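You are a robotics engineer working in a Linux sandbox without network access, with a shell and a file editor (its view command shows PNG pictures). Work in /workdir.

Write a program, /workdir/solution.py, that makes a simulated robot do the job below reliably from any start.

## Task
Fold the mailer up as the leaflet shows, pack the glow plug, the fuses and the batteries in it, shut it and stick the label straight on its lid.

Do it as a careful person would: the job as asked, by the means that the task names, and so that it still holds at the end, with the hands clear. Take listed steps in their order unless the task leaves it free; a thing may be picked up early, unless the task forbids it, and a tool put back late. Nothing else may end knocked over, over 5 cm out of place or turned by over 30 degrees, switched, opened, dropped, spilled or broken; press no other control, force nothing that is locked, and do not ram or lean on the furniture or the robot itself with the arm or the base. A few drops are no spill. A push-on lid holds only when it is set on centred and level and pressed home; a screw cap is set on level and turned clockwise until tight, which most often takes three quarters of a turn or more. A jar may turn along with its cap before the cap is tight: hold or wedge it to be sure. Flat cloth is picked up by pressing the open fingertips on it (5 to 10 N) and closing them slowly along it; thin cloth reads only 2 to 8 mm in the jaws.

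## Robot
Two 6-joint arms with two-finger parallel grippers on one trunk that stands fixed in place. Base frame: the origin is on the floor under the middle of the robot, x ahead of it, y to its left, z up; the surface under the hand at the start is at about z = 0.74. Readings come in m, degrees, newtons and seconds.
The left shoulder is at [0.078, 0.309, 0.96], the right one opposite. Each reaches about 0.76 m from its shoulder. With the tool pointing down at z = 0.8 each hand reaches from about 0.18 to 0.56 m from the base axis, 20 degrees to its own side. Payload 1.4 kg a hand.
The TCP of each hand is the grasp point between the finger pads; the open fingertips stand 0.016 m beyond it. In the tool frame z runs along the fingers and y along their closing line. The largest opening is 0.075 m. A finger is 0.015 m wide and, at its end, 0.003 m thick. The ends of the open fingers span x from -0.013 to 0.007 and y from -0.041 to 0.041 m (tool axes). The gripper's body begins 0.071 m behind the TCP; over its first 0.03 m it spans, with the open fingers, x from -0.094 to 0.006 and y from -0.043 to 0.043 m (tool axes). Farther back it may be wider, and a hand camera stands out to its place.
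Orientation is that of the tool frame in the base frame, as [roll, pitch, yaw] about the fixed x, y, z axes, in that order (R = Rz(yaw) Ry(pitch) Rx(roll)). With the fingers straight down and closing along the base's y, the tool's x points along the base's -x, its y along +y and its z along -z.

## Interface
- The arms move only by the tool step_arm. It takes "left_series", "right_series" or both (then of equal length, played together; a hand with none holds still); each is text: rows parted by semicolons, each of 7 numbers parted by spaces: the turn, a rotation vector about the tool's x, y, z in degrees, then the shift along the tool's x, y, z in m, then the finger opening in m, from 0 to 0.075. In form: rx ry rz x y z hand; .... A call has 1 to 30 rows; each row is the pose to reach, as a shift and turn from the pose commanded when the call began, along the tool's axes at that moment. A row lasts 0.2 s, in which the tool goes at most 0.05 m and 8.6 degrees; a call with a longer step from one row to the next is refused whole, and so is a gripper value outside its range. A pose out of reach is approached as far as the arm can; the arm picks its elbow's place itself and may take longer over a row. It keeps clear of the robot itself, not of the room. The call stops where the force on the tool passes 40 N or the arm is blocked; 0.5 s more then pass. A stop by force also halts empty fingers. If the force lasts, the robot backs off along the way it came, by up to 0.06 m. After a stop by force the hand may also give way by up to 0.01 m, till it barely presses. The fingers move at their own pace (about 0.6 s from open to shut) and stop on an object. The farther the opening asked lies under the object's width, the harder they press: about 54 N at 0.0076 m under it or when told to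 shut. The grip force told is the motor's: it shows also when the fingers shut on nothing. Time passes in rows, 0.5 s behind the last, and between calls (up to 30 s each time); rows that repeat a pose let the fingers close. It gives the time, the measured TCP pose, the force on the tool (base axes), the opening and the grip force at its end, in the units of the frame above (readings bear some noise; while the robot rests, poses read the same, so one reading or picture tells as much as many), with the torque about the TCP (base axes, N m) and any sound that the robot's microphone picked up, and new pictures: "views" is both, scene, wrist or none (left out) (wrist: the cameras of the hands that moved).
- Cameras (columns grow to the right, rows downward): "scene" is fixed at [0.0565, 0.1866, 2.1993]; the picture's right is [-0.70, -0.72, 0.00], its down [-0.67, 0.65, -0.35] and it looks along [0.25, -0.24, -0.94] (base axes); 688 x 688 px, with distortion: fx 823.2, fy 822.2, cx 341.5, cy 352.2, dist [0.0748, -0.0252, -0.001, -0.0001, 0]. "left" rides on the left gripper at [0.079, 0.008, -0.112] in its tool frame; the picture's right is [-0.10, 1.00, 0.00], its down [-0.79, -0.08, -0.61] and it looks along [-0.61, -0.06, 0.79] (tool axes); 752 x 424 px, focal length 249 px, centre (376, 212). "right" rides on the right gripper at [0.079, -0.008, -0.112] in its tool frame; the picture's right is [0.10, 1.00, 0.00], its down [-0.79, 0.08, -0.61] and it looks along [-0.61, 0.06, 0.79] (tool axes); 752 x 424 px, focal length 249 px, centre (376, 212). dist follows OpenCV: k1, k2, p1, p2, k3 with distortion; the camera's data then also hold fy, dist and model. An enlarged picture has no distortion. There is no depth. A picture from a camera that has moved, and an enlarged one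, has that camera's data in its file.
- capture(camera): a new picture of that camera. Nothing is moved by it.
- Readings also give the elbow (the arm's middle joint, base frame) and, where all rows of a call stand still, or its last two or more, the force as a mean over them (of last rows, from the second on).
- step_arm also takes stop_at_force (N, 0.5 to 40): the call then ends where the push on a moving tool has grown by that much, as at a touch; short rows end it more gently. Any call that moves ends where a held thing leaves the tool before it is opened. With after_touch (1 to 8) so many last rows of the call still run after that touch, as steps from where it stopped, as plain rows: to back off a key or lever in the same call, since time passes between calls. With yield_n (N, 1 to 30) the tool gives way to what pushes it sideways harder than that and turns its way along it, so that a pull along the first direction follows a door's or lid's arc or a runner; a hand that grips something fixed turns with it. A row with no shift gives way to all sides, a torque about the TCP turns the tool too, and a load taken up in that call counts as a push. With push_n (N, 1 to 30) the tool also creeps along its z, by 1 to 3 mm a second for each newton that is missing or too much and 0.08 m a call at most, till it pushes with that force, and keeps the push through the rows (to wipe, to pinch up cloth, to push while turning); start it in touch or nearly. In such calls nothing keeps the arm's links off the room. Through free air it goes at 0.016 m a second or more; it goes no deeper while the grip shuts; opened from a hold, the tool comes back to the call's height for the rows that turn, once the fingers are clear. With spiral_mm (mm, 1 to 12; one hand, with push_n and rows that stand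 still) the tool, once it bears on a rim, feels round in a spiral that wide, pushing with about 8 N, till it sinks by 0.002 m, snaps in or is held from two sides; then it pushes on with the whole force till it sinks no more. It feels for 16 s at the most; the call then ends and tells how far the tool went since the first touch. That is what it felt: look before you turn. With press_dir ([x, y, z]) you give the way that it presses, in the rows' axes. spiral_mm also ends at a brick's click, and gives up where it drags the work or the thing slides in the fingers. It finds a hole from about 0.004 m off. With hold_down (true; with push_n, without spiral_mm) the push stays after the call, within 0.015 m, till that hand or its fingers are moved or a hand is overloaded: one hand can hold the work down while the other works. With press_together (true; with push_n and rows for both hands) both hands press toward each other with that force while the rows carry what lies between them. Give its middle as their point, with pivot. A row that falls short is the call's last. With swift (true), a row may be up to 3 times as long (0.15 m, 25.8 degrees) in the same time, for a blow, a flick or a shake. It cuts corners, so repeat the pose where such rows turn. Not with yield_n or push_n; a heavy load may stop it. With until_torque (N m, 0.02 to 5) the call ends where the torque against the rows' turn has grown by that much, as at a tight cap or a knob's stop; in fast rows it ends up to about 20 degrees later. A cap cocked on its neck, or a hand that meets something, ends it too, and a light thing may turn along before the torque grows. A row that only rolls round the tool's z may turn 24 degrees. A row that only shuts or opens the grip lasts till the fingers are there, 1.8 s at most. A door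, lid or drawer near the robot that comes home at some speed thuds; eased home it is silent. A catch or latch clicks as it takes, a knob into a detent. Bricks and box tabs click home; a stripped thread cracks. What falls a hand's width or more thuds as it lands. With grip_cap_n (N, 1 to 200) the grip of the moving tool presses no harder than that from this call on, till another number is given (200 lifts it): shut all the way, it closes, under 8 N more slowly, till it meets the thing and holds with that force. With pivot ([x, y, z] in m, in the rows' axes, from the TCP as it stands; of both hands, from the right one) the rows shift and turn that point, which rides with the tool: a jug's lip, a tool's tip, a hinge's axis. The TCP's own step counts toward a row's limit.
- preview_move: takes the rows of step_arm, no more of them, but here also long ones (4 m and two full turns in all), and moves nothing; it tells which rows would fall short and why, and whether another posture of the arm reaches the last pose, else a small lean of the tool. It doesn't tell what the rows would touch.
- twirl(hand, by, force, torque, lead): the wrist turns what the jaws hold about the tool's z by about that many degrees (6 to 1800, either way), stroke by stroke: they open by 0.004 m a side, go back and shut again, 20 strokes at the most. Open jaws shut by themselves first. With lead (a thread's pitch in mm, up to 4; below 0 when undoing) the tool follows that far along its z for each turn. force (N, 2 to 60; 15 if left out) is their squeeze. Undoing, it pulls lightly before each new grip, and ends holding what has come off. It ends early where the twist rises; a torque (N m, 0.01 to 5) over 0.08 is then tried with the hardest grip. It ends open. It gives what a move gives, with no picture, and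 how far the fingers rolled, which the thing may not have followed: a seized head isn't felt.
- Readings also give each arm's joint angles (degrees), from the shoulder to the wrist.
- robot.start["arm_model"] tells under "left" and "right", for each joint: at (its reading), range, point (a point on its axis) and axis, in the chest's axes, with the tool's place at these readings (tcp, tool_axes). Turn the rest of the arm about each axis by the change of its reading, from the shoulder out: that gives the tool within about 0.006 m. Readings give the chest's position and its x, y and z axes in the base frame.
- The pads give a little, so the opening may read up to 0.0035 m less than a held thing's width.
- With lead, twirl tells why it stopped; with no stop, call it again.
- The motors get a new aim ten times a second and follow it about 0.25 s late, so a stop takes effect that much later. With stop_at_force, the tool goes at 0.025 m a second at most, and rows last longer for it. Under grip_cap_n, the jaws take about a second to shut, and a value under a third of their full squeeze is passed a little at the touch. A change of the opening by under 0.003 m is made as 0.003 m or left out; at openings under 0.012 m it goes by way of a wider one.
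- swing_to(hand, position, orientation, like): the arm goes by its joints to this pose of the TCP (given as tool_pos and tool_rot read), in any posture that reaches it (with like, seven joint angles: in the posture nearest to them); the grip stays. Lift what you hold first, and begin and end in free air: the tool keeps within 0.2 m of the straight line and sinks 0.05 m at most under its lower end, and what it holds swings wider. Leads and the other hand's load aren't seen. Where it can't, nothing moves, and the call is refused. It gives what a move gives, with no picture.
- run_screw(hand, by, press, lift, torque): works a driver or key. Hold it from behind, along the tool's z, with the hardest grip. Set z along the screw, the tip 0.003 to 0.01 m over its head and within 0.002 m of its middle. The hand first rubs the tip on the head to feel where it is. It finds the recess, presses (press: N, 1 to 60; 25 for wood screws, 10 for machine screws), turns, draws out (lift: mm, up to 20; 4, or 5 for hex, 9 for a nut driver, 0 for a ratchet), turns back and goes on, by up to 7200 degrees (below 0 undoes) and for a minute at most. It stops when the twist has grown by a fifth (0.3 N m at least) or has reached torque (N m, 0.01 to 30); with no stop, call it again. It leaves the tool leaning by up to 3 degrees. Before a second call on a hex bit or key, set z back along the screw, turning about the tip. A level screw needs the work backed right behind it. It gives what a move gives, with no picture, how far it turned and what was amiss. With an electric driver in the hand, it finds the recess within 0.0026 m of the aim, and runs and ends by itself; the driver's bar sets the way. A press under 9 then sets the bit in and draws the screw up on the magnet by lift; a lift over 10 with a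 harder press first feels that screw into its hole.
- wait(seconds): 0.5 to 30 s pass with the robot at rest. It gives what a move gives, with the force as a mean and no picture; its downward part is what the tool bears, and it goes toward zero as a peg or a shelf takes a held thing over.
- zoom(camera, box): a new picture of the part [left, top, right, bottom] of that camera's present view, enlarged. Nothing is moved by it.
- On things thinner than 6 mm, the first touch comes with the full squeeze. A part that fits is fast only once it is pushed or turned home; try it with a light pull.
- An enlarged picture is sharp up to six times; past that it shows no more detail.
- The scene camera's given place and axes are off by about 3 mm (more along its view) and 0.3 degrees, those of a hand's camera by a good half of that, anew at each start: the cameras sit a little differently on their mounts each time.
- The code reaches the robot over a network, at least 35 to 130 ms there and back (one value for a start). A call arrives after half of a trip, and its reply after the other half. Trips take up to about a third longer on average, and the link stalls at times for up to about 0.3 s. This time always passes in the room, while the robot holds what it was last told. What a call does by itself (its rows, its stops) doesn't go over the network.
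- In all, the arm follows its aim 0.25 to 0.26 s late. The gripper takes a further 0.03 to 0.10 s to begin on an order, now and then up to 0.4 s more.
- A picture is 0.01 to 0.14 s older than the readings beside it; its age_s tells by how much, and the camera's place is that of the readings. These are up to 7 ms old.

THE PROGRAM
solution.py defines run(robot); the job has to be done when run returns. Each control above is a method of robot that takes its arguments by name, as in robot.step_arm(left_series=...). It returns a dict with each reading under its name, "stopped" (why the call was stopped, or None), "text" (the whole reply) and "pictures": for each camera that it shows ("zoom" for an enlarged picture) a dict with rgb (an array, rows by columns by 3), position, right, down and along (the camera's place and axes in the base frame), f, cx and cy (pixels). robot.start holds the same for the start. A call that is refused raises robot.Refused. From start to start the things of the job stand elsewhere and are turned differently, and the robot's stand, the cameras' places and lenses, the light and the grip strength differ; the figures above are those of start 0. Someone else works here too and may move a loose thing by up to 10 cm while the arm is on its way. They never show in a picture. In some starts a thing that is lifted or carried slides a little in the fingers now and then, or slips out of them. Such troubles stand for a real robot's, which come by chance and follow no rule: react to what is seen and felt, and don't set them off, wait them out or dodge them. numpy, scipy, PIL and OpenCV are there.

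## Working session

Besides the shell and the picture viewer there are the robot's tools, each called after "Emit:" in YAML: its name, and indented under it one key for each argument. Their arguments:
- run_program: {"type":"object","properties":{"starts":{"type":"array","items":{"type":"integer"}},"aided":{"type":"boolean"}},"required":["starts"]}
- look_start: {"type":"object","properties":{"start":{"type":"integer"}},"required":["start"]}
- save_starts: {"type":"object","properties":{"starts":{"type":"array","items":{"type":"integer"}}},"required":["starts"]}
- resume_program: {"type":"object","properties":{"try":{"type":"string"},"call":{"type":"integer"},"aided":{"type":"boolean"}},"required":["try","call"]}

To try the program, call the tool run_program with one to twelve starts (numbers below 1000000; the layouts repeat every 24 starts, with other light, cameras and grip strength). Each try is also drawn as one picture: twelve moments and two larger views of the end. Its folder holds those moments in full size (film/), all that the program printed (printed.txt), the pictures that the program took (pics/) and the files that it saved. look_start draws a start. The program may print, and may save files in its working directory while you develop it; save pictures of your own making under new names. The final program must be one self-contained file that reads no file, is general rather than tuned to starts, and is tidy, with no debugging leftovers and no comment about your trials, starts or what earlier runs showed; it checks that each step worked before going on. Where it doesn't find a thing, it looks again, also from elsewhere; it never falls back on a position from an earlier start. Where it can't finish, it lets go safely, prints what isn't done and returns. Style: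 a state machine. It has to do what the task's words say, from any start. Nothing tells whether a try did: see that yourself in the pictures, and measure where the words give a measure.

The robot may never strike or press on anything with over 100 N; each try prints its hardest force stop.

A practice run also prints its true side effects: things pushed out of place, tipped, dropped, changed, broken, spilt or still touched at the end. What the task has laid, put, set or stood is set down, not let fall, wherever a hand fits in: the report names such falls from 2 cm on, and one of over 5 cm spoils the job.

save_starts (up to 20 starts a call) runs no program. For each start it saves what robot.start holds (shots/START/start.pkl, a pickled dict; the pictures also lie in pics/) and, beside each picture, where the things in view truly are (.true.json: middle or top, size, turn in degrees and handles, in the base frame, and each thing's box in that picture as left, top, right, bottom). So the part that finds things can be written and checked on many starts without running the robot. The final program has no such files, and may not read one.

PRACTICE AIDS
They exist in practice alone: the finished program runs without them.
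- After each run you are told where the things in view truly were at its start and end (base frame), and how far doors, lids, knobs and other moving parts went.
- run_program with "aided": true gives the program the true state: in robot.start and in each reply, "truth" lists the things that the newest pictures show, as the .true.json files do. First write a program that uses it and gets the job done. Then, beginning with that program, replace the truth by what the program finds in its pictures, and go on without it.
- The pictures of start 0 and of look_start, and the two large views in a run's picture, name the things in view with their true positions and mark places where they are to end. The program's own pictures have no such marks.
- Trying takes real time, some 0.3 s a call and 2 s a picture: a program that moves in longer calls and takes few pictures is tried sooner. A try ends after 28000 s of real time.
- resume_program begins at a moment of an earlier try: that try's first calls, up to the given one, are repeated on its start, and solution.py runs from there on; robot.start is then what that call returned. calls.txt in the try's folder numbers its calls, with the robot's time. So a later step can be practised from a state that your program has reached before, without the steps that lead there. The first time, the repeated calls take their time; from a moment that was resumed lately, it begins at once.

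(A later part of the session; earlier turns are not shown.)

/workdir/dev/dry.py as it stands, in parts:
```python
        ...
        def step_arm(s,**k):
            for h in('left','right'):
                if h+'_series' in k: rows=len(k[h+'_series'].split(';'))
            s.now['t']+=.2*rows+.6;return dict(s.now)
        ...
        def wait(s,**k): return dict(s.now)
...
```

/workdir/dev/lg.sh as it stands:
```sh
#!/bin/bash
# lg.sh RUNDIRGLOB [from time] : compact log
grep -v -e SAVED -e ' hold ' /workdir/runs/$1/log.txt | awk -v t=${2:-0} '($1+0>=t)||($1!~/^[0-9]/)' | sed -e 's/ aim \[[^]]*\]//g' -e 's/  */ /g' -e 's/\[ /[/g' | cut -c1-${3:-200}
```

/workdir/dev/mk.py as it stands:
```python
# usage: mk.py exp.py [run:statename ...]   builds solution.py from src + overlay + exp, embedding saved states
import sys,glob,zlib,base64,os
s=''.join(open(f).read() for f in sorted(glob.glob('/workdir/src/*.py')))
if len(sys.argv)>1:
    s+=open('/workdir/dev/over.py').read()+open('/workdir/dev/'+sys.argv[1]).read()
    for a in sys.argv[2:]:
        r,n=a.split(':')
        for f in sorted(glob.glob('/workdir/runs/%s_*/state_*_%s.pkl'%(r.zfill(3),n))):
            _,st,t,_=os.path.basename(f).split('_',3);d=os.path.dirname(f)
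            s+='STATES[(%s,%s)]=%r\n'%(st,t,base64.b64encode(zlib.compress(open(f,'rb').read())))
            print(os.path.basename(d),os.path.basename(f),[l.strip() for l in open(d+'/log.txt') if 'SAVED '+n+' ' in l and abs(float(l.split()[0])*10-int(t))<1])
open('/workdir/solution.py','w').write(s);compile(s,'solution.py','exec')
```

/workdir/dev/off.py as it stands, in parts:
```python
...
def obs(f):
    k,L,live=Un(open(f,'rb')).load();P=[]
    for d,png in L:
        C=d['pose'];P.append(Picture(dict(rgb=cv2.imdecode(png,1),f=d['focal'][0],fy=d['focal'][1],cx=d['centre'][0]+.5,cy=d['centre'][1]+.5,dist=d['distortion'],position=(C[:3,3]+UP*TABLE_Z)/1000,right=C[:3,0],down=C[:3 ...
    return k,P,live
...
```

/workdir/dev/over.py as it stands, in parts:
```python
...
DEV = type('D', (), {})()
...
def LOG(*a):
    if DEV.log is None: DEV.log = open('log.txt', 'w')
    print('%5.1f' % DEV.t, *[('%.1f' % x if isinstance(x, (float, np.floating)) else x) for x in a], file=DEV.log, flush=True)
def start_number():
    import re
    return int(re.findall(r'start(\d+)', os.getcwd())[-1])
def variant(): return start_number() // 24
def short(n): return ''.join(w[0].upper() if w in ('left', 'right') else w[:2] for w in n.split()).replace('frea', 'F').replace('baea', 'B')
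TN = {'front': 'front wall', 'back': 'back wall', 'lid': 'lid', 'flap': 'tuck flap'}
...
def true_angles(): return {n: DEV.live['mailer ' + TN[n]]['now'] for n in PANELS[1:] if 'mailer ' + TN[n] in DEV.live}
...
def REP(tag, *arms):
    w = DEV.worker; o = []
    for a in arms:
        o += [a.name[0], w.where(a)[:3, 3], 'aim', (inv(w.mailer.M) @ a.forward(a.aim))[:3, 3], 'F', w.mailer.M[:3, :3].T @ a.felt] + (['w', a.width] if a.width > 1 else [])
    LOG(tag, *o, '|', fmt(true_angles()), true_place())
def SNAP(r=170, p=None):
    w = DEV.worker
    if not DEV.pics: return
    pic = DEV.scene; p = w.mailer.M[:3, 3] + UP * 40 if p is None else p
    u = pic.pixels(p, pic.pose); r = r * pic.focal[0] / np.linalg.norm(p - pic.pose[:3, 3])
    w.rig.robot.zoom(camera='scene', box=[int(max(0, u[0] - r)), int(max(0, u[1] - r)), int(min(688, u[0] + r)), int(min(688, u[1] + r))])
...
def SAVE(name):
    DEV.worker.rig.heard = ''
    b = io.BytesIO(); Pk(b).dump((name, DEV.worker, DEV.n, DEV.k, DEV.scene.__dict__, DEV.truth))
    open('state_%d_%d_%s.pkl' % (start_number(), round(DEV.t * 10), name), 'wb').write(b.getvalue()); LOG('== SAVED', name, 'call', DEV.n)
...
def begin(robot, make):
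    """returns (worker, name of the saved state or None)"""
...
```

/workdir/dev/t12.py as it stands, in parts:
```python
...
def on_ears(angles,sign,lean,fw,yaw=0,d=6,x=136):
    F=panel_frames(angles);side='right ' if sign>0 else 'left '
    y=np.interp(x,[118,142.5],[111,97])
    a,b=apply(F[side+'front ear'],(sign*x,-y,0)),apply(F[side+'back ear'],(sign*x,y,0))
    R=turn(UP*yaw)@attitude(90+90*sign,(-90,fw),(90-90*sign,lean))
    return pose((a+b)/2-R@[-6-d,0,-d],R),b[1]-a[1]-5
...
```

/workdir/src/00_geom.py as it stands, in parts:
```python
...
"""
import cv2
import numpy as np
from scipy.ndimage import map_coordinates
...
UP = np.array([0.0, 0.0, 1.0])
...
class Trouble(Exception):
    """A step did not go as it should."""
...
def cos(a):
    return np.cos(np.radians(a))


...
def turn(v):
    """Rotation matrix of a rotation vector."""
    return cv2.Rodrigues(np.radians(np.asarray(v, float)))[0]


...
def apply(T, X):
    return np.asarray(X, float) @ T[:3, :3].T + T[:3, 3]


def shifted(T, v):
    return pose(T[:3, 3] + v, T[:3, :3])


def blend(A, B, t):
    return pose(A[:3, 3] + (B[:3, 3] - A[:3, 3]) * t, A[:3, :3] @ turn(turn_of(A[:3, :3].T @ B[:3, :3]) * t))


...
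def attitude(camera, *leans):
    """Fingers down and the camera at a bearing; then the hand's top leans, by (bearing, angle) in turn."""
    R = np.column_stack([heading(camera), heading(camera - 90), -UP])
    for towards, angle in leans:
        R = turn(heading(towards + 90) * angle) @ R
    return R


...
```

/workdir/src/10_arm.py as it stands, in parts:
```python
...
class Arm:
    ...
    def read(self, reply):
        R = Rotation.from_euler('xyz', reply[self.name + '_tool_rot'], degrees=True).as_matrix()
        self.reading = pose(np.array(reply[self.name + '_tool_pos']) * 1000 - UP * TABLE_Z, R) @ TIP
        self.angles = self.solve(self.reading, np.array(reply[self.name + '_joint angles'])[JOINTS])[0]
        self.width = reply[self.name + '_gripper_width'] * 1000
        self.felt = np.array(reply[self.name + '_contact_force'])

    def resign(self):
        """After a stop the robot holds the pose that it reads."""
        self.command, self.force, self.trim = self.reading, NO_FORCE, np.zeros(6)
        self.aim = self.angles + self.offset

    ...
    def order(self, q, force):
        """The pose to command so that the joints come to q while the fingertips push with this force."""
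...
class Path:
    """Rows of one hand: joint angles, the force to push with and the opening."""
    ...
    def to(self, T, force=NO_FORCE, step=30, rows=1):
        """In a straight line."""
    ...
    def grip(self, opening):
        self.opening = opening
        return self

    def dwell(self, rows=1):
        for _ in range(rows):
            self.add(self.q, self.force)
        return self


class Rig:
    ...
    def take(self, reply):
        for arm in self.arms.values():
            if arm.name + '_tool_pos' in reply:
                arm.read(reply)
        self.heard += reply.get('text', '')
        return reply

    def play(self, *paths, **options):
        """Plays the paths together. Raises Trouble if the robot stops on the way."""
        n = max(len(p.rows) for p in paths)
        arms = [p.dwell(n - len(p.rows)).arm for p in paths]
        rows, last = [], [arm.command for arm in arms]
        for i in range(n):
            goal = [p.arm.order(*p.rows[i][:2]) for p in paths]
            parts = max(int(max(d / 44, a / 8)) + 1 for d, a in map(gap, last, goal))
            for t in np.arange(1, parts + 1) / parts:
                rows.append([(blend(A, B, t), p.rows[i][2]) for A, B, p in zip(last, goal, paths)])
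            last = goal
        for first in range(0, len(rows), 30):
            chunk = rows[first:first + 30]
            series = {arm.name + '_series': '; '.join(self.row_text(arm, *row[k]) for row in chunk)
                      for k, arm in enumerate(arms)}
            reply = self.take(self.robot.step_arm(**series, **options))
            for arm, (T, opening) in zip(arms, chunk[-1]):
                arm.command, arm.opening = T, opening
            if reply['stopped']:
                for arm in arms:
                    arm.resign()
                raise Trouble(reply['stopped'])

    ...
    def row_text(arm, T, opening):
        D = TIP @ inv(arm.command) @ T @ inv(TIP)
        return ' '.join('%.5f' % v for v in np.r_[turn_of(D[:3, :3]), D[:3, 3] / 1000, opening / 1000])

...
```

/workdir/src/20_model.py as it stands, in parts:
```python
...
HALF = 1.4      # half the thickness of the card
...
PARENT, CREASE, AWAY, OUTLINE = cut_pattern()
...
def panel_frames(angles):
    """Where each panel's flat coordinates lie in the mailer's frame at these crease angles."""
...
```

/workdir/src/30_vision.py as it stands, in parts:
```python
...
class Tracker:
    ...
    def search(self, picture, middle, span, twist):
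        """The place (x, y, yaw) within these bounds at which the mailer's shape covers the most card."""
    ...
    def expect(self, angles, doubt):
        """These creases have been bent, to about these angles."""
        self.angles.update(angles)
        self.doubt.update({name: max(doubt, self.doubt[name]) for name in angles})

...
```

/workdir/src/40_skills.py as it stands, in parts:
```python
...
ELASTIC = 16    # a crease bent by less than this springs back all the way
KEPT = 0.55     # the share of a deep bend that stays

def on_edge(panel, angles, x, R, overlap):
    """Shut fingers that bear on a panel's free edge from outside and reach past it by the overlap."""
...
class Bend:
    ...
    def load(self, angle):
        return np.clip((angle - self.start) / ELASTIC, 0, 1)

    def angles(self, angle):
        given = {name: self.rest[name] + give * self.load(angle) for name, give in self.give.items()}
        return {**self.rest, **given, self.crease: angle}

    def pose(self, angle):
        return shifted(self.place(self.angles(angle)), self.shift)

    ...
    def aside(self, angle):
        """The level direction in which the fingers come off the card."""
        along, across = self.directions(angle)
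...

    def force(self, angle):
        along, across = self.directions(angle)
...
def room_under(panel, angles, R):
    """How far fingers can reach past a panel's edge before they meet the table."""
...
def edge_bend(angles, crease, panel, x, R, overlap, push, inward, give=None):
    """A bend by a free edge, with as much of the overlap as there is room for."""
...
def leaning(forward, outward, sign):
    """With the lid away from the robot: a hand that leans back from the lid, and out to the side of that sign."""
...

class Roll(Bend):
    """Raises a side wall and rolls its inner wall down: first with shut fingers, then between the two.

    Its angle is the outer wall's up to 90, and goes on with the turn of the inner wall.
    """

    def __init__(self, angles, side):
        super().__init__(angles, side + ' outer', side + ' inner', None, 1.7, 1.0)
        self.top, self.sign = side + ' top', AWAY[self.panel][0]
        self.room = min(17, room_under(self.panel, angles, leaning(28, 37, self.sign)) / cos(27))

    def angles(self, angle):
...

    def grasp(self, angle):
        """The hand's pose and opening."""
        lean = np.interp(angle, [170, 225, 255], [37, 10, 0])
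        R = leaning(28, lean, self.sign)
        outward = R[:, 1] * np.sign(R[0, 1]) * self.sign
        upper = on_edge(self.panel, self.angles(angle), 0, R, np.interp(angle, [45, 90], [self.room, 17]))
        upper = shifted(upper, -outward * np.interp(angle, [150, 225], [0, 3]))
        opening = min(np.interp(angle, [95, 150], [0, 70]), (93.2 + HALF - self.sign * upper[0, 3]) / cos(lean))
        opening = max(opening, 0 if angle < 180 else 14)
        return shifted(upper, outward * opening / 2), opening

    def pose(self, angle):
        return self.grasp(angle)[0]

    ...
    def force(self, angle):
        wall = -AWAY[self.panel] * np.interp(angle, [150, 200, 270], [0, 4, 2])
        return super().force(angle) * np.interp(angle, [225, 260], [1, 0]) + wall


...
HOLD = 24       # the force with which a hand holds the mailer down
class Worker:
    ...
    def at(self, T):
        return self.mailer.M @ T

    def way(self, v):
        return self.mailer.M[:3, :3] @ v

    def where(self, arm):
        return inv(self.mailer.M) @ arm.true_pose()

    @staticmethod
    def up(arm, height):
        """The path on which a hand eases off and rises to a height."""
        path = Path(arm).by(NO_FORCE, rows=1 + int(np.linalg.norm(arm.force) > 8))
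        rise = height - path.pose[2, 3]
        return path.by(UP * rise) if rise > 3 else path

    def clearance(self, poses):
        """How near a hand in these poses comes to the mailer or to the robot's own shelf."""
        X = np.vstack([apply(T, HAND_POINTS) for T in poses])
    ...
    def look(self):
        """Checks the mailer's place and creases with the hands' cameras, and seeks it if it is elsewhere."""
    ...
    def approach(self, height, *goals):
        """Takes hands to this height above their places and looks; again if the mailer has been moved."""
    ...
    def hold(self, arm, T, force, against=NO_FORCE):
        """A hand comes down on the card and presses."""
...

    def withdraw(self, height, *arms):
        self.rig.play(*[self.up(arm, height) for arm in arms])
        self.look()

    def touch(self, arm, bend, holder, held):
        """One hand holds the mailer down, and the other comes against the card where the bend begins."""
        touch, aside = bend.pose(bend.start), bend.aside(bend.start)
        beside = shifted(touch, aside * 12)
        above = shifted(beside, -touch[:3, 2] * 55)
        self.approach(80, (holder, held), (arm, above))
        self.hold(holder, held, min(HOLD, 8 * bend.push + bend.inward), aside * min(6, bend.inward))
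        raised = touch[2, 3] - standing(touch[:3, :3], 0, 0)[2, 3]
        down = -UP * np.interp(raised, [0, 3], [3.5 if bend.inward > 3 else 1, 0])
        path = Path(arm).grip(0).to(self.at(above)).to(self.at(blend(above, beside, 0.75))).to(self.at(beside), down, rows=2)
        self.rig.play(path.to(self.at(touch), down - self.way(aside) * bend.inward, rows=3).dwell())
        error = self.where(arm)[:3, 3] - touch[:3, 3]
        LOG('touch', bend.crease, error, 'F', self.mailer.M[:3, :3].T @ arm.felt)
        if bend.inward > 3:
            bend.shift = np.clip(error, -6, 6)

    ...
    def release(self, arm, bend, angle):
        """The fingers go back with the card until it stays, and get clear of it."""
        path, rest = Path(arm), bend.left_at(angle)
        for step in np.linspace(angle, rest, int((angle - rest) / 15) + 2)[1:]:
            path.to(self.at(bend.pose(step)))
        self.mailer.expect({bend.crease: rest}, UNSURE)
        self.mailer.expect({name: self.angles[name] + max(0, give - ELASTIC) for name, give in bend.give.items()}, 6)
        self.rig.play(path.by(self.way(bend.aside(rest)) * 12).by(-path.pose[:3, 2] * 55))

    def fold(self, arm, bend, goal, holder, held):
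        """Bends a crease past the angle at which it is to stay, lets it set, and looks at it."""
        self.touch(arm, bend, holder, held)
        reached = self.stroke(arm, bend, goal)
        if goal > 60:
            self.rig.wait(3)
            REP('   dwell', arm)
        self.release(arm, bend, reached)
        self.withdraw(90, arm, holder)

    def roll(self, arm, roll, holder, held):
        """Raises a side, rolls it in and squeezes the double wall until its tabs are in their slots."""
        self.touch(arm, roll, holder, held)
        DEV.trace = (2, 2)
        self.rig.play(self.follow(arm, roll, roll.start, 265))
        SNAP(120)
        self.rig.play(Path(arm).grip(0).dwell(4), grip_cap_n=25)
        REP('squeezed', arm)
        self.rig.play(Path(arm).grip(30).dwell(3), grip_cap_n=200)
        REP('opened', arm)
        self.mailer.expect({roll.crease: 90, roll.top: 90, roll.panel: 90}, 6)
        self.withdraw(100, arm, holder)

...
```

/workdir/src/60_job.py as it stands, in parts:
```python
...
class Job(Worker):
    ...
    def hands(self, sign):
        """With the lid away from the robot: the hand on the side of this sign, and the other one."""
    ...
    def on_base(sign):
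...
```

```bash
cd /workdir; python3 - <<'E'
import re
p='src/10_arm.py';s=open(p).read()
a=s.index("    def play(self, *paths");b=s.index("    @staticmethod\n    def row_text")
s=s[:a]+'''    def play(self, *paths, loaded=False, **options):
        """Plays the paths together. Raises Trouble if the robot stops on the way or, when loaded, loses its load."""
        n = max(len(p.rows) for p in paths)
        arms = [p.dwell(n - len(p.rows)).arm for p in paths]
        rows = [[(p.arm.order(*p.rows[i][:2]), p.rows[i][2]) for p in paths] for i in range(n)]
        while rows:
            rows = self.short_steps(arms, rows)
            chunk = rows[:30]
            series = {arm.name + '_series': '; '.join(self.row_text(arm, *row[k]) for row in chunk)
                      for k, arm in enumerate(arms)}
            stopped = self.take(self.robot.step_arm(**series, **options))['stopped']
            if stopped and 'left the tool' in stopped and not loaded:
                rows = rows[int(re.search(r'\\d+', stopped).group()):] or rows[-1:]
                for arm in arms:
                    arm.command = arm.reading
                continue
            for arm, (T, opening) in zip(arms, chunk[-1]):
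                arm.command, arm.opening = T, opening
            if stopped:
                for arm in arms:
                    arm.resign()
                raise Trouble(stopped)
            rows = rows[30:]

    @staticmethod
    def short_steps(arms, rows):
        """The same rows, with more between those that lie too far apart."""
        steps, last = [], [arm.command for arm in arms]
        for row in rows:
            parts = max(int(max(d / 44, a / 8)) + 1 for d, a in map(gap, last, [T for T, _ in row]))
            for t in np.arange(1, parts + 1) / parts:
                steps.append([(blend(A, B, t), opening) for A, (B, opening) in zip(last, row)])
            last = [T for T, _ in row]
        return steps

'''+s[b:]
open(p,'w').write(s)
p='src/00_geom.py';s=open(p).read()
s=s.replace('import cv2\n','import re\n\nimport cv2\n');open(p,'w').write(s)
p='src/40_skills.py';s=open(p).read()
s=s.replace('''class Roll(Bend):''','''def on_ears(angles, sign):
    """Open fingers whose slanting edges lie across the tops of both ears at one side: their pose and opening."""
    frames, side = panel_frames(angles), SIDES[sign]
    front, back = (apply(frames[side + ear], (sign * 136.5, y, 0)) for ear, y in ((' front ear', -100.4), (' back ear', 100.4)))
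    opening = np.clip(back[1] - front[1] - 5, 13, 75)
    R = turn(UP * 3 * sign) @ attitude(90 + 90 * sign, (-90, np.interp(opening, [15, 50], [10, 0])), (90 - 90 * sign, 45))
    return pose((front + back) / 2 + R @ [14, 0, 8], R), opening


class Roll(Bend):''')
s=s.replace("wall = -AWAY[self.panel] * np.interp(angle, [150, 200, 270], [0, 4, 2])","wall = -AWAY[self.panel] * np.interp(angle, [200, 270], [0, 2])")
s=s.replace("KEPT = 0.55","SIDES = {1: 'right', -1: 'left'}\nKEPT = 0.55")
s=s.replace('''        self.approach(80, (holder, held), (arm, above))
        self.hold(holder, held, min(HOLD, 8 * bend.push + bend.inward), aside * min(6, bend.inward))
''','''        if held is None:
            self.approach(90, (holder, on_ears(self.angles, -bend.sign)[0]), (arm, above))
            self.clamp(holder, -bend.sign)
        else:
            self.approach(80, (holder, held), (arm, above))
            self.hold(holder, held, min(HOLD, 8 * bend.push + bend.inward), aside * min(6, bend.inward))
''')
s=s.replace('''    def withdraw(self''','''    def clamp(self, arm, sign):
        """Draws the ears at one side together, which stands the front and the back wall upright."""
        T, opening = on_ears(self.angles, sign)
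        path = Path(arm).grip(opening).to(self.at(shifted(T, UP * 12)), rows=3).to(self.at(T), -UP * 3)
        for t in np.linspace(0, 1, 8):
            walls = {name: self.angles[name] + t * (93 - self.angles[name]) for name in ('front', 'back')}
            T, opening = on_ears({**self.angles, **walls}, sign)
            path.grip(opening).to(self.at(T), -UP * (9 + 5 * t))
        self.rig.play(path.dwell(2))
        REP('clamped', arm)
        self.mailer.expect({'front': 90, 'back': 90}, 8)
        self.look()

    def withdraw(self''')
s=s.replace('''        for step in np.linspace(angle, rest, int((angle - rest) / 15) + 2)[1:]:
            path.to(self.at(bend.pose(step)))
''','''        for step in np.linspace(angle, rest, int((angle - rest) / 15) + 2)[1:]:
            path.to(self.at(shifted(bend.pose(step), bend.aside(step) * 12 * (bend.inward > 3))))
''')
s=s.replace("self.room = min(17, room_under(self.panel, angles, leaning(28, 37, self.sign)) / cos(27))","self.room = min(17, (room_under(self.panel, angles, leaning(28, 37, self.sign)) - 4) / cos(40))")
open(p,'w').write(s)
E
cat > dev/x4.py <<'E'
exec_=None
DEV.same=3
def experiment(robot):
    w,name=begin(robot,Job);DEV.more=0
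    sign=1;arm,holder=w.hands(sign);outer,top,inner=('right'+p for p in (' outer',' top',' inner'))
    if name.startswith('fold_ears'):
        for i in range(3):
            room=room_under(inner,w.angles,leaning(0,0,sign));LOG('room',room)
            if room>25: break
            if room<4:
                bend=edge_bend(w.angles,outer,inner,0,leaning(0,1,sign),0,2.5,13,{top:30,inner:16});bend.easing=(2,25);goal=17
            else:
                bend=edge_bend(w.angles,outer,inner,0,leaning(0,25,sign),min(room-2,14),1.7,2,{top:12,inner:16});goal=70
            w.fold(arm,bend,goal,holder,w.on_base(-sign));w.angles.update(true_angles())
        SAVE('lifted')
    w.roll(arm,Roll(w.angles,'right'),holder,None);SNAP(120);REP('end',arm)
E
python3 dev/mk.py x4.py 25:fold_ears4; cat dev/dry.py
```

```text
025_start44 state_44_2372_fold_ears4.pkl ['237.2 == SAVED fold_ears4 call 158']
# runs solution.py against a kinematic stand-in (no physics; looks are skipped)
import sys,os,pickle,glob,json,numpy as np
from scipy.spatial.transform import Rotation
for n in map(int,sys.argv[1:]):
    d='/tmp/dry/start%d'%n;os.makedirs(d,exist_ok=True);os.chdir(d)
    G={};exec(compile(open('/workdir/solution.py').read(),'solution.py','exec'),G)
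    class Robot:
        def __init__(s):
            s.start=pickle.load(open('/workdir/shots/%d/start.pkl'%(n%24),'rb'));s.now={k:v for k,v in s.start.items() if k.startswith(('left_','right_','t'))and k!='text'};s.now['stopped']=None
        def step_arm(s,**k):
            for h in('left','right'):
                if h+'_series' in k: rows=len(k[h+'_series'].split(';'))
            s.now['t']+=.2*rows+.6;return dict(s.now)
        def capture(s,camera): return dict(s.now,pictures=s.start['pictures'])
        def swing_to(s,**k): s.now['t']+=2;return dict(s.now)
        def zoom(s,**k): return dict(s.now)
        def wait(s,**k): return dict(s.now)
    G['DEV'].pics=False;G['DEV'].log=sys.stdout;G['DEV'].dry=True
    take=G['Rig'].take
    def take2(self,r):
        for a in self.arms.values(): a.angles=a.aim-a.offset+G['GEAR_GIVE']*a.torques(a.aim,a.force);a.reading=a.forward(a.angles);a.width=max(a.opening,0)
        return r
    def sw(self,a,T): a.aim=a.posture(T)+a.offset;a.command=T;take2(self,None)
    G['Rig'].swing_to=sw;G['Rig'].take=take2;G['Worker'].look=lambda *a,**k:None;G['REP']=lambda *a:G['LOG'](a[0])
    G['Arm'].width=3;t2=take2
    def take3(self,r):
        t2(self,r)
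        for a in self.arms.values(): a.width=max(a.width,3)
        return r
    G['Rig'].take=take3;G['SAVE']=lambda n:None;G['run'](Robot())
```

Emit:
resume_program:
  try: "025_start44"
  call: 158
  aided: true

```text
start 44: the program ran to its end; ended at 304 s after 47 calls; force stops 0; side effects: none; picture: runs/028_start44/film.png
truly, at the start (base frame, m): mailer middle [0.43, 0.029, 0.741], turned 169.0 degrees; glow plug middle [0.342, 0.237, 0.749], turned 74.0 degrees; mailer inside top [0.43, 0.025, 0.743], turned 169.0 degrees; fuses middle [0.62, 0.158, 0.748], turned -116.0 degrees; batteries middle [0.474, 0.239, 0.748], turned -46.0 degrees; label middle [0.425, -0.518, 0.815], turned -54.0 degrees; mailer right lid wing middle [0.297, -0.119, 0.741], turned to 0.0 degrees (shut 90.0, open 0.0); mailer right back ear middle [0.302, -0.032, 0.741], turned to 0.0 degrees (shut 90.0, open 0.0); mailer lid middle [0.398, -0.138, 0.741], turned to -0.0 degrees (shut 90.0, open 0.0); mailer back wall middle [0.414, -0.056, 0.741], turned to -0.0 degrees (shut 90.0, open 0.0); mailer tuck flap middle [0.383, -0.217, 0.741], turned to -0.0 degrees (shut 90.0, open 0.0); mailer right front ear middle [0.333, 0.133, 0.741], turned to -0.0 degrees (shut 90.0, open 0.0); mailer right outer wall middle [0.31, 0.052, 0.741], turned to -0.0 degrees (shut 90.0, open 0.0); mailer right wall top middle [0.278, 0.058, 0.741], turned to -0.0 degrees (shut 90.0, open 0.0); mailer right inner wall middle [0.247, 0.064, 0.741], turned to -0.0 degrees (shut 90.0, open 0.0); mailer left lid wing middle [0.5, -0.158, 0.741], turned to 0.0 degrees (shut 90.0, open 0.0)
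truly, at the end (base frame, m): mailer middle [0.402, -0.053, 0.741], turned -95.0 degrees; glow plug middle [0.342, 0.237, 0.749], turned 74.0 degrees; mailer inside top [0.406, -0.054, 0.743], turned -95.0 degrees; fuses middle [0.621, 0.165, 0.748], turned -124.0 degrees; batteries middle [0.473, 0.24, 0.748], turned -48.0 degrees; label middle [0.425, -0.518, 0.815], turned -54.0 degrees; mailer right inner wall middle [0.393, -0.163, 0.813], turned to 56.2 degrees (shut 90.0, open 0.0); mailer left back ear middle [0.455, 0.036, 0.777], turned to 82.3 degrees (shut 90.0, open 0.0); mailer left front ear middle [0.371, 0.047, 0.773], turned to 71.7 degrees (shut 90.0, open 0.0); mailer right back ear middle [0.44, -0.149, 0.777], turned to 84.6 degrees (shut 90.0, open 0.0); mailer lid middle [0.504, -0.062, 0.845], turned to 2.5 degrees (shut 90.0, open 0.0); mailer right front ear middle [0.357, -0.141, 0.773], turned to 87.1 degrees (shut 90.0, open 0.0); mailer left lid wing middle [0.513, 0.041, 0.845], turned to 0.0 degrees (shut 90.0, open 0.0); mailer back wall middle [0.471, -0.059, 0.768], turned to 64.6 degrees (shut 90.0, open 0.0); mailer front wall middle [0.34, -0.048, 0.77], turned to 78.7 degrees (shut 90.0, open 0.0); mailer left outer wall middle [0.412, 0.069, 0.742], turned to 0.1 degrees (shut 90.0, open 0.0)
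truly, parts that move: mailer right lid wing turns from 90 (shut) to 0 (open) degrees: 0 at the start, 0 to 0 on the way, 0 at the end; mailer right back ear turns from 90 (shut) to 0 (open) degrees: 0 at the start, 0 to 98.6 on the way, 84.6 at the end; mailer lid turns from 90 (shut) to 0 (open) degrees: -0 at the start, -0 to 2.6 on the way, 2.5 at the end; mailer back wall turns from 90 (shut) to 0 (open) degrees: -0 at the start, -0 to 64.6 on the way, 64.6 at the end; mailer tuck flap turns from 90 (shut) to 0 (open) degrees: -0 at the start, -0 to -0 on the way, -0 at the end; mailer right front ear turns from 90 (shut) to 0 (open) degrees: -0 at the start, -0 to 113.1 on the way, 87.1 at the end; mailer right outer wall turns from 90 (shut) to 0 (open) degrees: -0 at the start, -0 to 91.2 on the way, 89.8 at the end; mailer right wall top turns from 90 (shut) to 0 (open) degrees: -0 at the start, -0 to 59.7 on the way, 27.5 at the end
```

```bash
cd /workdir; dev/lg.sh '028*' 0 230; ls runs/028_start44/pics | tail -30; cat dev/sheet.py
```

```text
238.9 resumed (44, 2372) fold_ears4
238.9 room 0
241.2 see25 lr ok 738/81 d0,0,0 LB=80(82)
246.6 touch right outer [-1.5 -5.9 3.2] F [11.7 -4.2 5. ]
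249.1 stroke 20/17 off 16 push 2.5 out 0.0 r [166.5 -2.1 71. ] F [-0.3 -0.5 -1.3] | fr=67 ba=58 RF=87 RB=85 Rto=12 Rin=3 LF=90 LB=82 @415,-3,-91 t0
253.5 see26 lr ok 752/77 d0,-0,0 Rin=-1(3)
253.5 room 20.9
256.8 see27 lr ok 886/110 d0,-0,0 fl=13()
261.8 touch right outer [0. -0.1 2.7] F [4.5 2.1 -0.2]
264.3 stroke 70/70 off 1 push 1.7 out 0.0 r [98.6 -0.4 100.8] F [2.6 -3.5 0. ] | fr=67 ba=58 RF=87 RB=85 Rou=61 Rto=46 Rin=15 LF=90 LB=82 @416,-4,-91 t0
267.9 dwell r [97.2 -0. 101.5] F [2.7 -3.9 0.8] | fr=67 ba=58 RF=87 RB=85 Rou=62 Rto=45 Rin=15 LF=90 LB=82 @416,-4,-91 t0
272.1 see28 lr ok 829/128 d0,0,0 fl=15() Rto=14(22) Rin=3(6)
272.1 room 91.4
277.9 see29 lr ok 640/78 d-0,0,0 fl=11() Rou=33()
282.1 clamped l [-80.4 -4.1 49.6] F [-8.1 -2.6 21. ] w 12.9 | fr=92 ba=64 Rto=22 Rin=6 LF=88 LB=82 @414,-5,-91 t0
282.1 see30 lr ok 467/84 d-0,-0,0 ba=67(64)
285.1 touch right outer [-2.8 -0.9 1. ] F [1.5 0.6 1. ]
285.1 !card -1 row 11 r:right inner 21
286.4 r2 r [118.1 -3. 95.3] F [0.5 0.5 -2.6] | RF=89 RB=85 Rou=65 Rto=30 Rin=8 LF=89 LB=82 @414,-5,-91 t0
287.4 r4 r [84.5 -2.7 96.7] F [2.4 -2.2 1.4] | RF=89 RB=87 Rou=85 Rto=34 Rin=10 LF=89 LB=82 @414,-5,-91 t0
288.9 r6 r [73. -2.7 89. ] F [1.2 -1. 3.2] w 8.2 | RF=90 RB=96 Rou=90 Rto=44 Rin=13 LF=89 LB=82 @414,-5,-91 t0
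290.0 r8 r [68.8 -0.5 93.9] F [-0.3 -0.9 6. ] w 35.1 | fr=92 RF=90 RB=94 Rou=89 Rto=49 Rin=15 LF=89 LB=82 @414,-5,-91 t0
291.0 r10 r [62.9 -1.2 91.9] F [1.2 -2.1 9.1] w 42.5 | fr=92 RF=90 RB=97 Rou=89 Rto=60 Rin=20 LF=89 LB=82 @414,-5,-91 t0
292.0 r12 r [53.7 1.1 90.1] F [4.6 -7. 17.6] w 53.0 | fr=92 RF=102 RB=99 Rou=91 Rto=48 Rin=54 LF=94 LB=82 @414,-5,-91 t0
293.0 r14 r [43.6 11.3 78.5] F [1.2 -4.6 10.9] w 53.4 | fr=92 RF=113 RB=96 Rou=91 Rto=38 Rin=80 LF=97 LB=82 @414,-5,-91 t0
294.0 r16 r [41.3 15.6 67.5] F [0.6 -3.8 10.5] w 44.1 | fr=92 ba=64 RF=110 RB=95 Rou=91 Rto=34 Rin=88 LF=98 LB=82 @414,-5,-91 t0
295.0 r18 r [42.3 18.5 59.4] F [-0.1 -4. 10.1] w 33.5 | fr=92 ba=64 RF=107 RB=94 Rou=91 Rto=32 Rin=92 LF=98 LB=82 @414,-5,-91 t0
296.0 r20 r [46.1 20.8 53.9] F [1.2 -4.7 9.3] w 20.3 | fr=92 ba=64 RF=103 RB=94 Rou=91 Rto=30 Rin=95 LF=98 LB=82 @414,-5,-91 t0
297.3 r21 r [48.8 21.6 51.7] F [-3.3 -2.1 9.1] w 14.0 | fr=92 ba=64 RF=100 RB=93 Rou=91 Rto=28 Rin=98 LF=98 LB=82 @414,-5,-91 t0
297.3 !card 2 row 0 r:right front ear 4
299.3 squeezed r [52.1 21.7 48.9] F [-2.3 -2.4 3.2] | fr=92 ba=64 RF=90 RB=92 Rou=90 Rto=28 Rin=96 LF=98 LB=82 @414,-5,-91 t0
300.7 opened r [40.5 21.4 51.6] F [-3.1 -1.2 6. ] w 29.6 | fr=92 ba=65 RF=90 RB=91 Rou=90 Rto=28 Rin=99 LF=98 LB=82 @414,-6,-91 t0
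302.4 see31 lr FAIL 98/305 d0,0,0 fr=91(79) ba=63(65) li=-2(2) Rin=90(56) LF=89(72)
302.4 see32 lr FAIL 103/437 d0,0,0 fr=91(79) ba=69(65) Rin=89(56) LF=88(72)
302.4 see33 lr FAIL 62/422 d0,0,0 fr=91(79) Rin=89(56) LF=89(72)
302.4 see34 lr ok 476/90 d-7,7,-2 fr=91(79) li=-1(2) Rin=91(56) LF=89(72)
302.4 end r [26.7 20.2 96.1] F [0.8 -0.3 -1.7] w 30.0 | fr=79 ba=65 li=2 RF=87 RB=85 Rin=56 LF=72 LB=82 @402,-53,-95 t0
201_left.json
201_left.png
202_right.json
202_right.png
204_left.json
204_left.png
205_right.json
205_right.png
213_left.json
213_left.png
214_right.json
214_right.png
216_left.json
216_left.png
217_right.json
217_right.png
220_left.json
220_left.png
221_right.json
221_right.png
235_zoom.json
235_zoom.png
239_left.json
239_left.png
240_right.json
240_right.png
241_scene.json
241_scene.png
242_zoom.json
242_zoom.png
import sys,glob,os
from PIL import Image,ImageDraw
# usage: sheet.py run pattern cols width [indices...]
run=sys.argv[1]
if run=='last': run=sorted(glob.glob('/workdir/runs/*'),key=lambda p:int(os.path.basename(p).split('_')[0]))[-1]
else: run=glob.glob('/workdir/runs/%s_*'%run.zfill(3))[0]
f=sorted(glob.glob(run+'/'+sys.argv[2]));f=[x for x in f if x.endswith(('png','jpg')) and not os.path.basename(x).startswith('000')]
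if len(sys.argv)>5: f=eval('f[%s]'%sys.argv[5]) if ':' in sys.argv[5] else [f[int(i)] for i in sys.argv[5:]]
cols=int(sys.argv[3]);w=int(sys.argv[4]);ims=[Image.open(x).convert('RGB') for x in f]
ims=[i.resize((w,int(i.size[1]*w/i.size[0])),Image.LANCZOS) for i in ims]
rows=[ims[i:i+cols] for i in range(0,len(ims),cols)];H=[max(i.size[1] for i in r) for r in rows]
o=Image.new('RGB',(cols*w,sum(H)));k=0
for j,r in enumerate(rows):
    for i,im in enumerate(r):
        ImageDraw.Draw(im).text((3,3),os.path.basename(f[k])[:-4],fill='yellow');k+=1;o.paste(im,(i*w,sum(H[:j])))
o.save('/workdir/dev/a.png');print(run,len(f))
```

```bash
cd /workdir; python3 dev/sheet.py 28 'pics/2[1-4]*' 2 750 '[2:8]' 2>/dev/null || python3 dev/sheet.py 28 'pics/2[1-4]*' 2 750 2:8
```

```text
/workdir/runs/028_start44 6
```

View /workdir/dev/a.png

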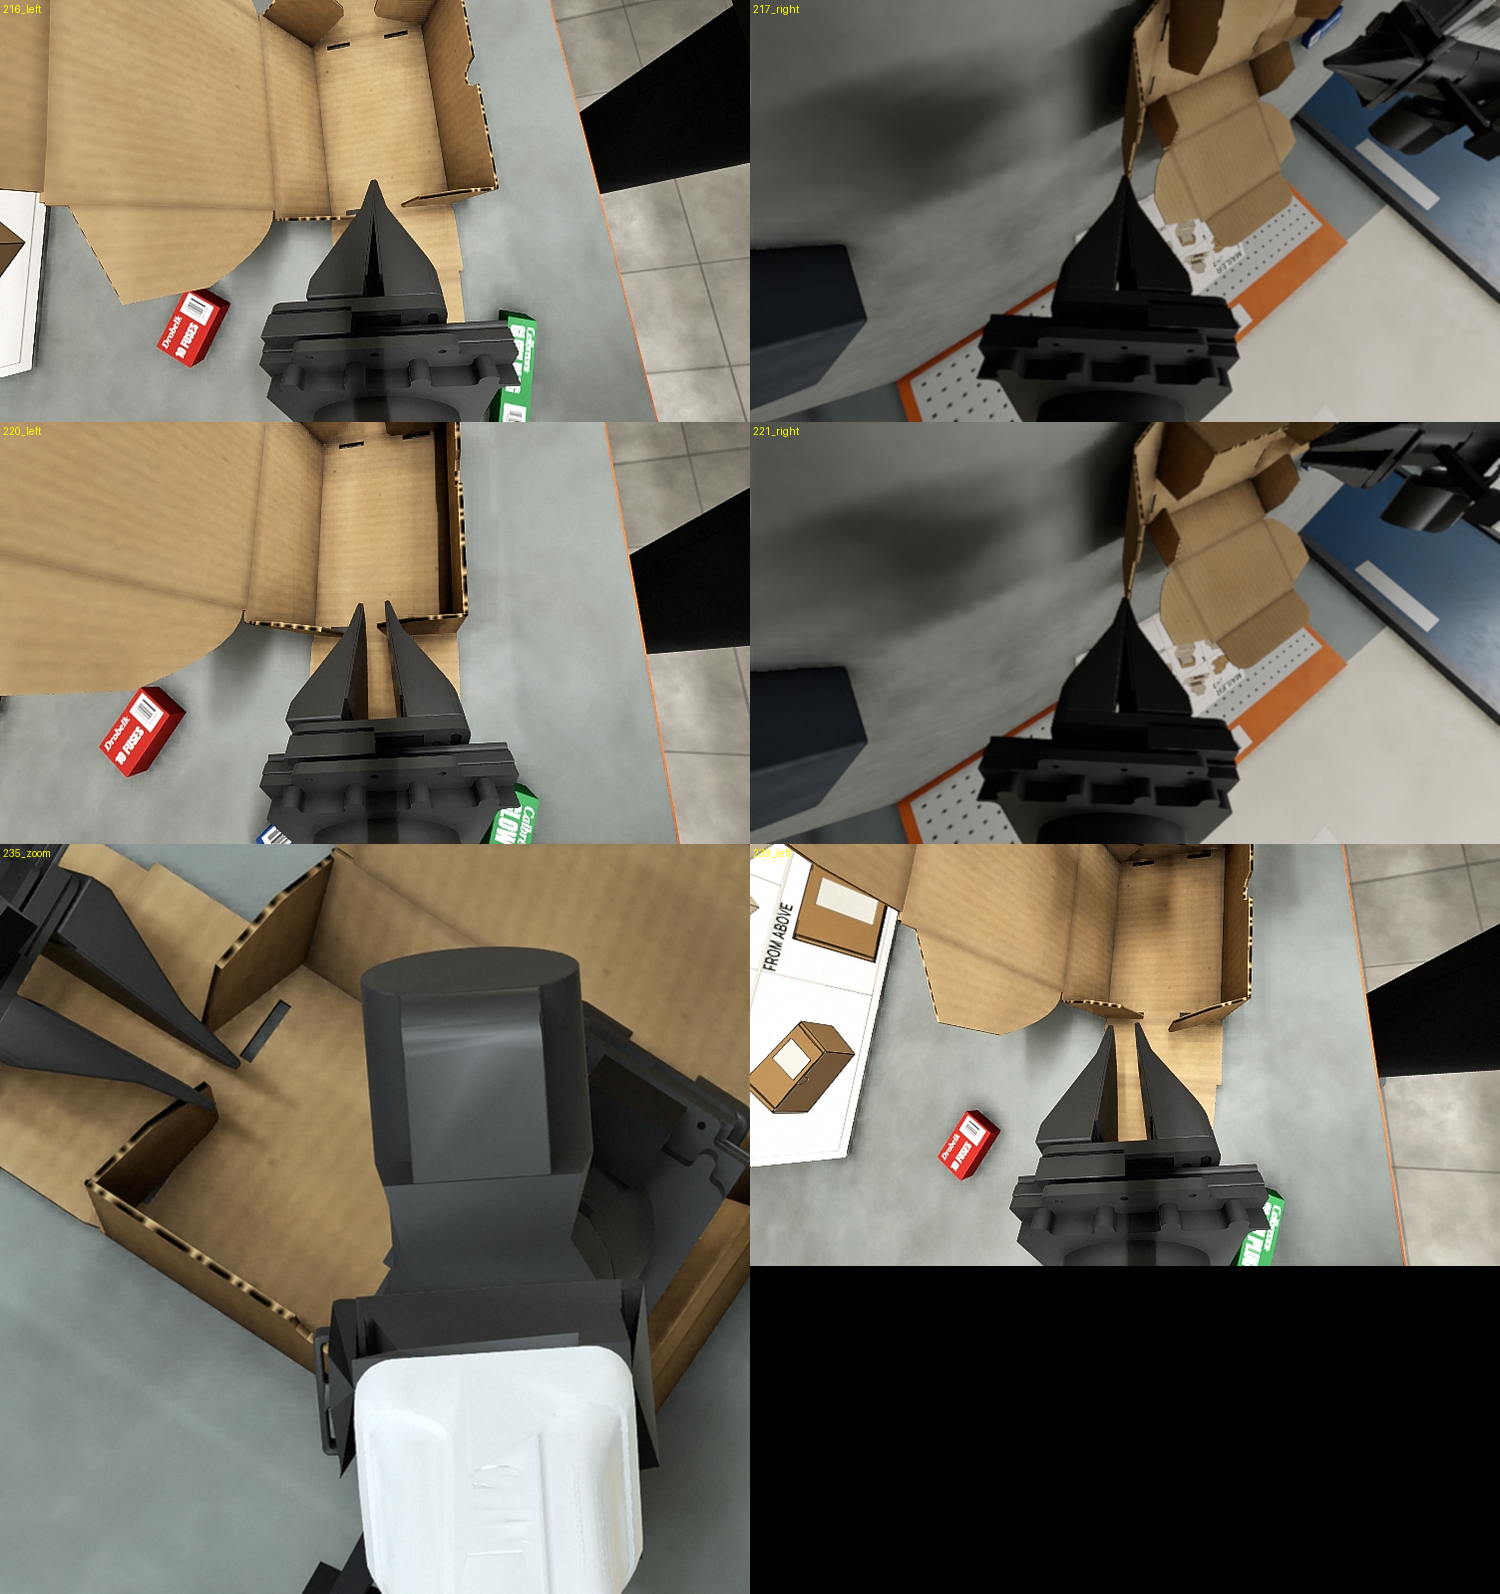

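```bash
cd /workdir; ls runs/028_start44 runs/028_start44/film; python3 dev/sheet.py 28 'pics/24[02]*' 2 700; python3 - <<'E'
exec(open('/workdir/dev/off.py').read())
k,P,live=obs('/workdir/runs/028_start44/obs/034.pkl')
for n,t in live.items():
    if 'right' in n or n=='mailer': print(json.dumps(t)[:420])
E
```

```text
runs/028_start44:
calls.txt
film
film.png
fit
log.txt
obs
pics
printed.txt
solution.py
state_44_2721_lifted.pkl

runs/028_start44/film:
00_237s.png
01_251s.png
02_251s.png
03_268s.png
04_268s.png
05_282s.png
06_282s.png
07_297s.png
08_297s.png
09_303s.png
10_303s.png
11_304s.png
/workdir/runs/028_start44 2
{"name": "mailer", "centre": [0.402, -0.053, 0.741], "size": [0.186, 0.113, 0.003], "yaw": -95.0, "tilt": 0, "foot_top_z": [0.74, 0.743]}
{"name": "mailer right inner wall", "centre": [0.393, -0.163, 0.813], "handles": [[0.394, -0.148, 0.828]], "moves": "turns", "axis": [-1.0, 0.08, 0.0], "pivot": [0.391, -0.184, 0.794], "now": 56.2, "shut_open": [90.0, 0.0]}
{"name": "mailer right back ear", "centre": [0.44, -0.149, 0.777], "handles": [[0.421, -0.149, 0.782]], "moves": "turns", "axis": [-0.43, 0.04, -0.9], "pivot": [0.463, -0.149, 0.768], "now": 84.6, "shut_open": [90.0, 0.0]}
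{"name": "mailer right front ear", "centre": [0.357, -0.141, 0.773], "handles": [[0.377, -0.144, 0.773]], "moves": "turns", "axis": [-0.19, 0.02, 0.98], "pivot": [0.332, -0.138, 0.771], "now": 87.1, "shut_open": [90.0, 0.0]}
```

View /workdir/dev/a.png

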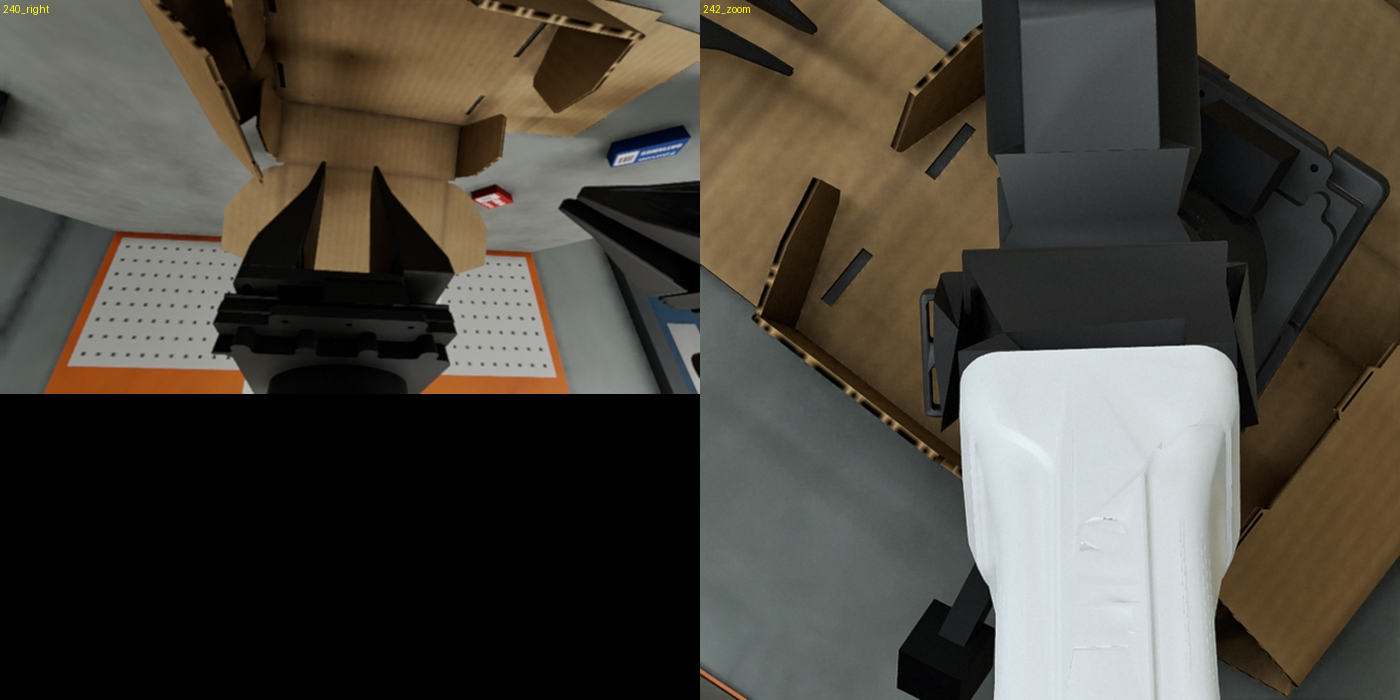

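```bash
cd /workdir; python3 - <<'E'
p='src/40_skills.py';s=open(p).read()
a=s.index("def on_ears");b=s.index("class Roll")
s=s[:a]+'''def on_ears(angles, sign):
    """Open fingers whose slanting edges lie across the tops of both ears at one side: their pose and opening."""
    frames, side = panel_frames(angles), SIDES[sign]
    front, back = (apply(frames[side + ear], (sign * 131, y, 0)) for ear, y in ((' front ear', -103.5), (' back ear', 103.5)))
    opening = back[1] - front[1] - 5
    R = turn(UP * 3 * sign) @ attitude(90 + 90 * sign, (-90, np.interp(opening, [20, 50], [10, 0])), (90 - 90 * sign, 45))
    return pose((front + back) / 2 + R @ [14, 0, 8], R), min(opening, 75)


'''+s[b:]
a=s.index("    def grasp(self");b=s.index("    def pose(self, angle):\n        return self.grasp")
s=s[:a]+'''    def grasp(self, angle):
        """The hand's pose and opening."""
        lean = np.interp(angle, [135, 180, 235], [37, 17, 0])
        R = leaning(31, lean, self.sign)
        outward = R[:, 1] * np.sign(R[0, 1]) * self.sign
        upper = on_edge(self.panel, self.angles(angle), 0, R, np.interp(angle, [45, 90], [self.room, 17]))
        upper = shifted(upper, -outward * np.interp(angle, [150, 225], [0, 3]))
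        wall = 93.2 + HALF + np.interp(angle, [135, 190, 240], [30, 16, 0])
        opening = min(np.interp(angle, [90, 130], [0, 72]), (wall - self.sign * upper[0, 3]) / cos(lean))
        opening = max(opening, 0 if angle < 180 else 14)
        return shifted(upper, outward * opening / 2), opening

'''+s[b:]
s=s.replace("return super().force(angle) * np.interp(angle, [225, 260], [1, 0]) + wall","return super().force(angle) * np.interp(angle, [120, 160, 225, 260], [1, 2, 2, 0]) + wall")
s=s.replace('''        self.rig.play(Path(arm).grip(30).dwell(3), grip_cap_n=200)
        REP('opened', arm)
''','''        self.rig.wait(3)
        REP('dwelt', arm)
        SAVE('squeezed')
        self.rig.play(Path(arm).grip(30).dwell(3), grip_cap_n=200)
        REP('opened', arm)
        self.rig.play(self.up(arm, 100))
        REP('up', arm)
''')
open(p,'w').write(s)
E
python3 dev/mk.py x4.py 28:lifted
```

```text
028_start44 state_44_2721_lifted.pkl ['272.1 == SAVED lifted call 179']
```

Emit:
resume_program:
  try: "028_start44"
  call: 179
  aided: true

```text
start 44: the program ran to its end; ended at 306 s after 27 calls; force stops 0; side effects: order mailer right inner is still touched; picture: runs/029_start44/film.png
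truly, at the start (base frame, m): mailer middle [0.43, 0.029, 0.741], turned 169.0 degrees; glow plug middle [0.342, 0.237, 0.749], turned 74.0 degrees; mailer inside top [0.43, 0.025, 0.743], turned 169.0 degrees; fuses middle [0.62, 0.158, 0.748], turned -116.0 degrees; batteries middle [0.474, 0.239, 0.748], turned -46.0 degrees; label middle [0.425, -0.518, 0.815], turned -54.0 degrees; mailer right lid wing middle [0.297, -0.119, 0.741], turned to 0.0 degrees (shut 90.0, open 0.0); mailer right back ear middle [0.302, -0.032, 0.741], turned to 0.0 degrees (shut 90.0, open 0.0); mailer lid middle [0.398, -0.138, 0.741], turned to -0.0 degrees (shut 90.0, open 0.0); mailer back wall middle [0.414, -0.056, 0.741], turned to -0.0 degrees (shut 90.0, open 0.0); mailer tuck flap middle [0.383, -0.217, 0.741], turned to -0.0 degrees (shut 90.0, open 0.0); mailer right front ear middle [0.333, 0.133, 0.741], turned to -0.0 degrees (shut 90.0, open 0.0); mailer right outer wall middle [0.31, 0.052, 0.741], turned to -0.0 degrees (shut 90.0, open 0.0); mailer right wall top middle [0.278, 0.058, 0.741], turned to -0.0 degrees (shut 90.0, open 0.0); mailer right inner wall middle [0.247, 0.064, 0.741], turned to -0.0 degrees (shut 90.0, open 0.0); mailer left lid wing middle [0.5, -0.158, 0.741], turned to 0.0 degrees (shut 90.0, open 0.0)
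truly, at the end (base frame, m): mailer middle [0.434, -0.001, 0.741], turned -80.0 degrees; glow plug middle [0.34, 0.237, 0.749], turned 71.0 degrees; mailer inside top [0.438, 0.0, 0.743], turned -80.0 degrees; fuses middle [0.621, 0.165, 0.748], turned -124.0 degrees; batteries middle [0.473, 0.24, 0.748], turned -48.0 degrees; label middle [0.425, -0.518, 0.815], turned -54.0 degrees; mailer right inner wall middle [0.447, -0.077, 0.819], turned to 24.0 degrees (shut 90.0, open 0.0); mailer right wall top middle [0.452, -0.103, 0.801], turned to 45.2 degrees (shut 90.0, open 0.0); mailer right front ear middle [0.413, -0.097, 0.774], turned to 87.1 degrees (shut 90.0, open 0.0); mailer left front ear middle [0.382, 0.081, 0.774], turned to 90.1 degrees (shut 90.0, open 0.0); mailer left back ear middle [0.458, 0.098, 0.775], turned to 82.3 degrees (shut 90.0, open 0.0); mailer left lid wing middle [0.503, 0.116, 0.851], turned to 0.0 degrees (shut 90.0, open 0.0); mailer right outer wall middle [0.451, -0.099, 0.77], turned to 78.0 degrees (shut 90.0, open 0.0); mailer right back ear middle [0.49, -0.085, 0.775], turned to 85.2 degrees (shut 90.0, open 0.0); mailer front wall middle [0.373, -0.012, 0.77], turned to 78.7 degrees (shut 90.0, open 0.0); mailer left outer wall middle [0.413, 0.12, 0.742], turned to 0.3 degrees (shut 90.0, open 0.0)
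truly, parts that move: mailer right lid wing turns from 90 (shut) to 0 (open) degrees: 0 at the start, 0 to 0.2 on the way, 0.2 at the end; mailer right back ear turns from 90 (shut) to 0 (open) degrees: 0 at the start, 0 to 100.9 on the way, 85.2 at the end; mailer lid turns from 90 (shut) to 0 (open) degrees: -0 at the start, -0 to 2.6 on the way, 2.1 at the end; mailer back wall turns from 90 (shut) to 0 (open) degrees: -0 at the start, -0 to 71.5 on the way, 71.5 at the end; mailer tuck flap turns from 90 (shut) to 0 (open) degrees: -0 at the start, -0 to -0 on the way, -0 at the end; mailer right front ear turns from 90 (shut) to 0 (open) degrees: -0 at the start, -0 to 92.1 on the way, 87.1 at the end; mailer right outer wall turns from 90 (shut) to 0 (open) degrees: -0 at the start, -0 to 90.6 on the way, 78 at the end; mailer right wall top turns from 90 (shut) to 0 (open) degrees: -0 at the start, -0 to 66.3 on the way, 45.2 at the end
", line 970, in look
    raise Trouble('the mailer is not to be seen')
<run_path>.Trouble: the mailer is not to be seen
```

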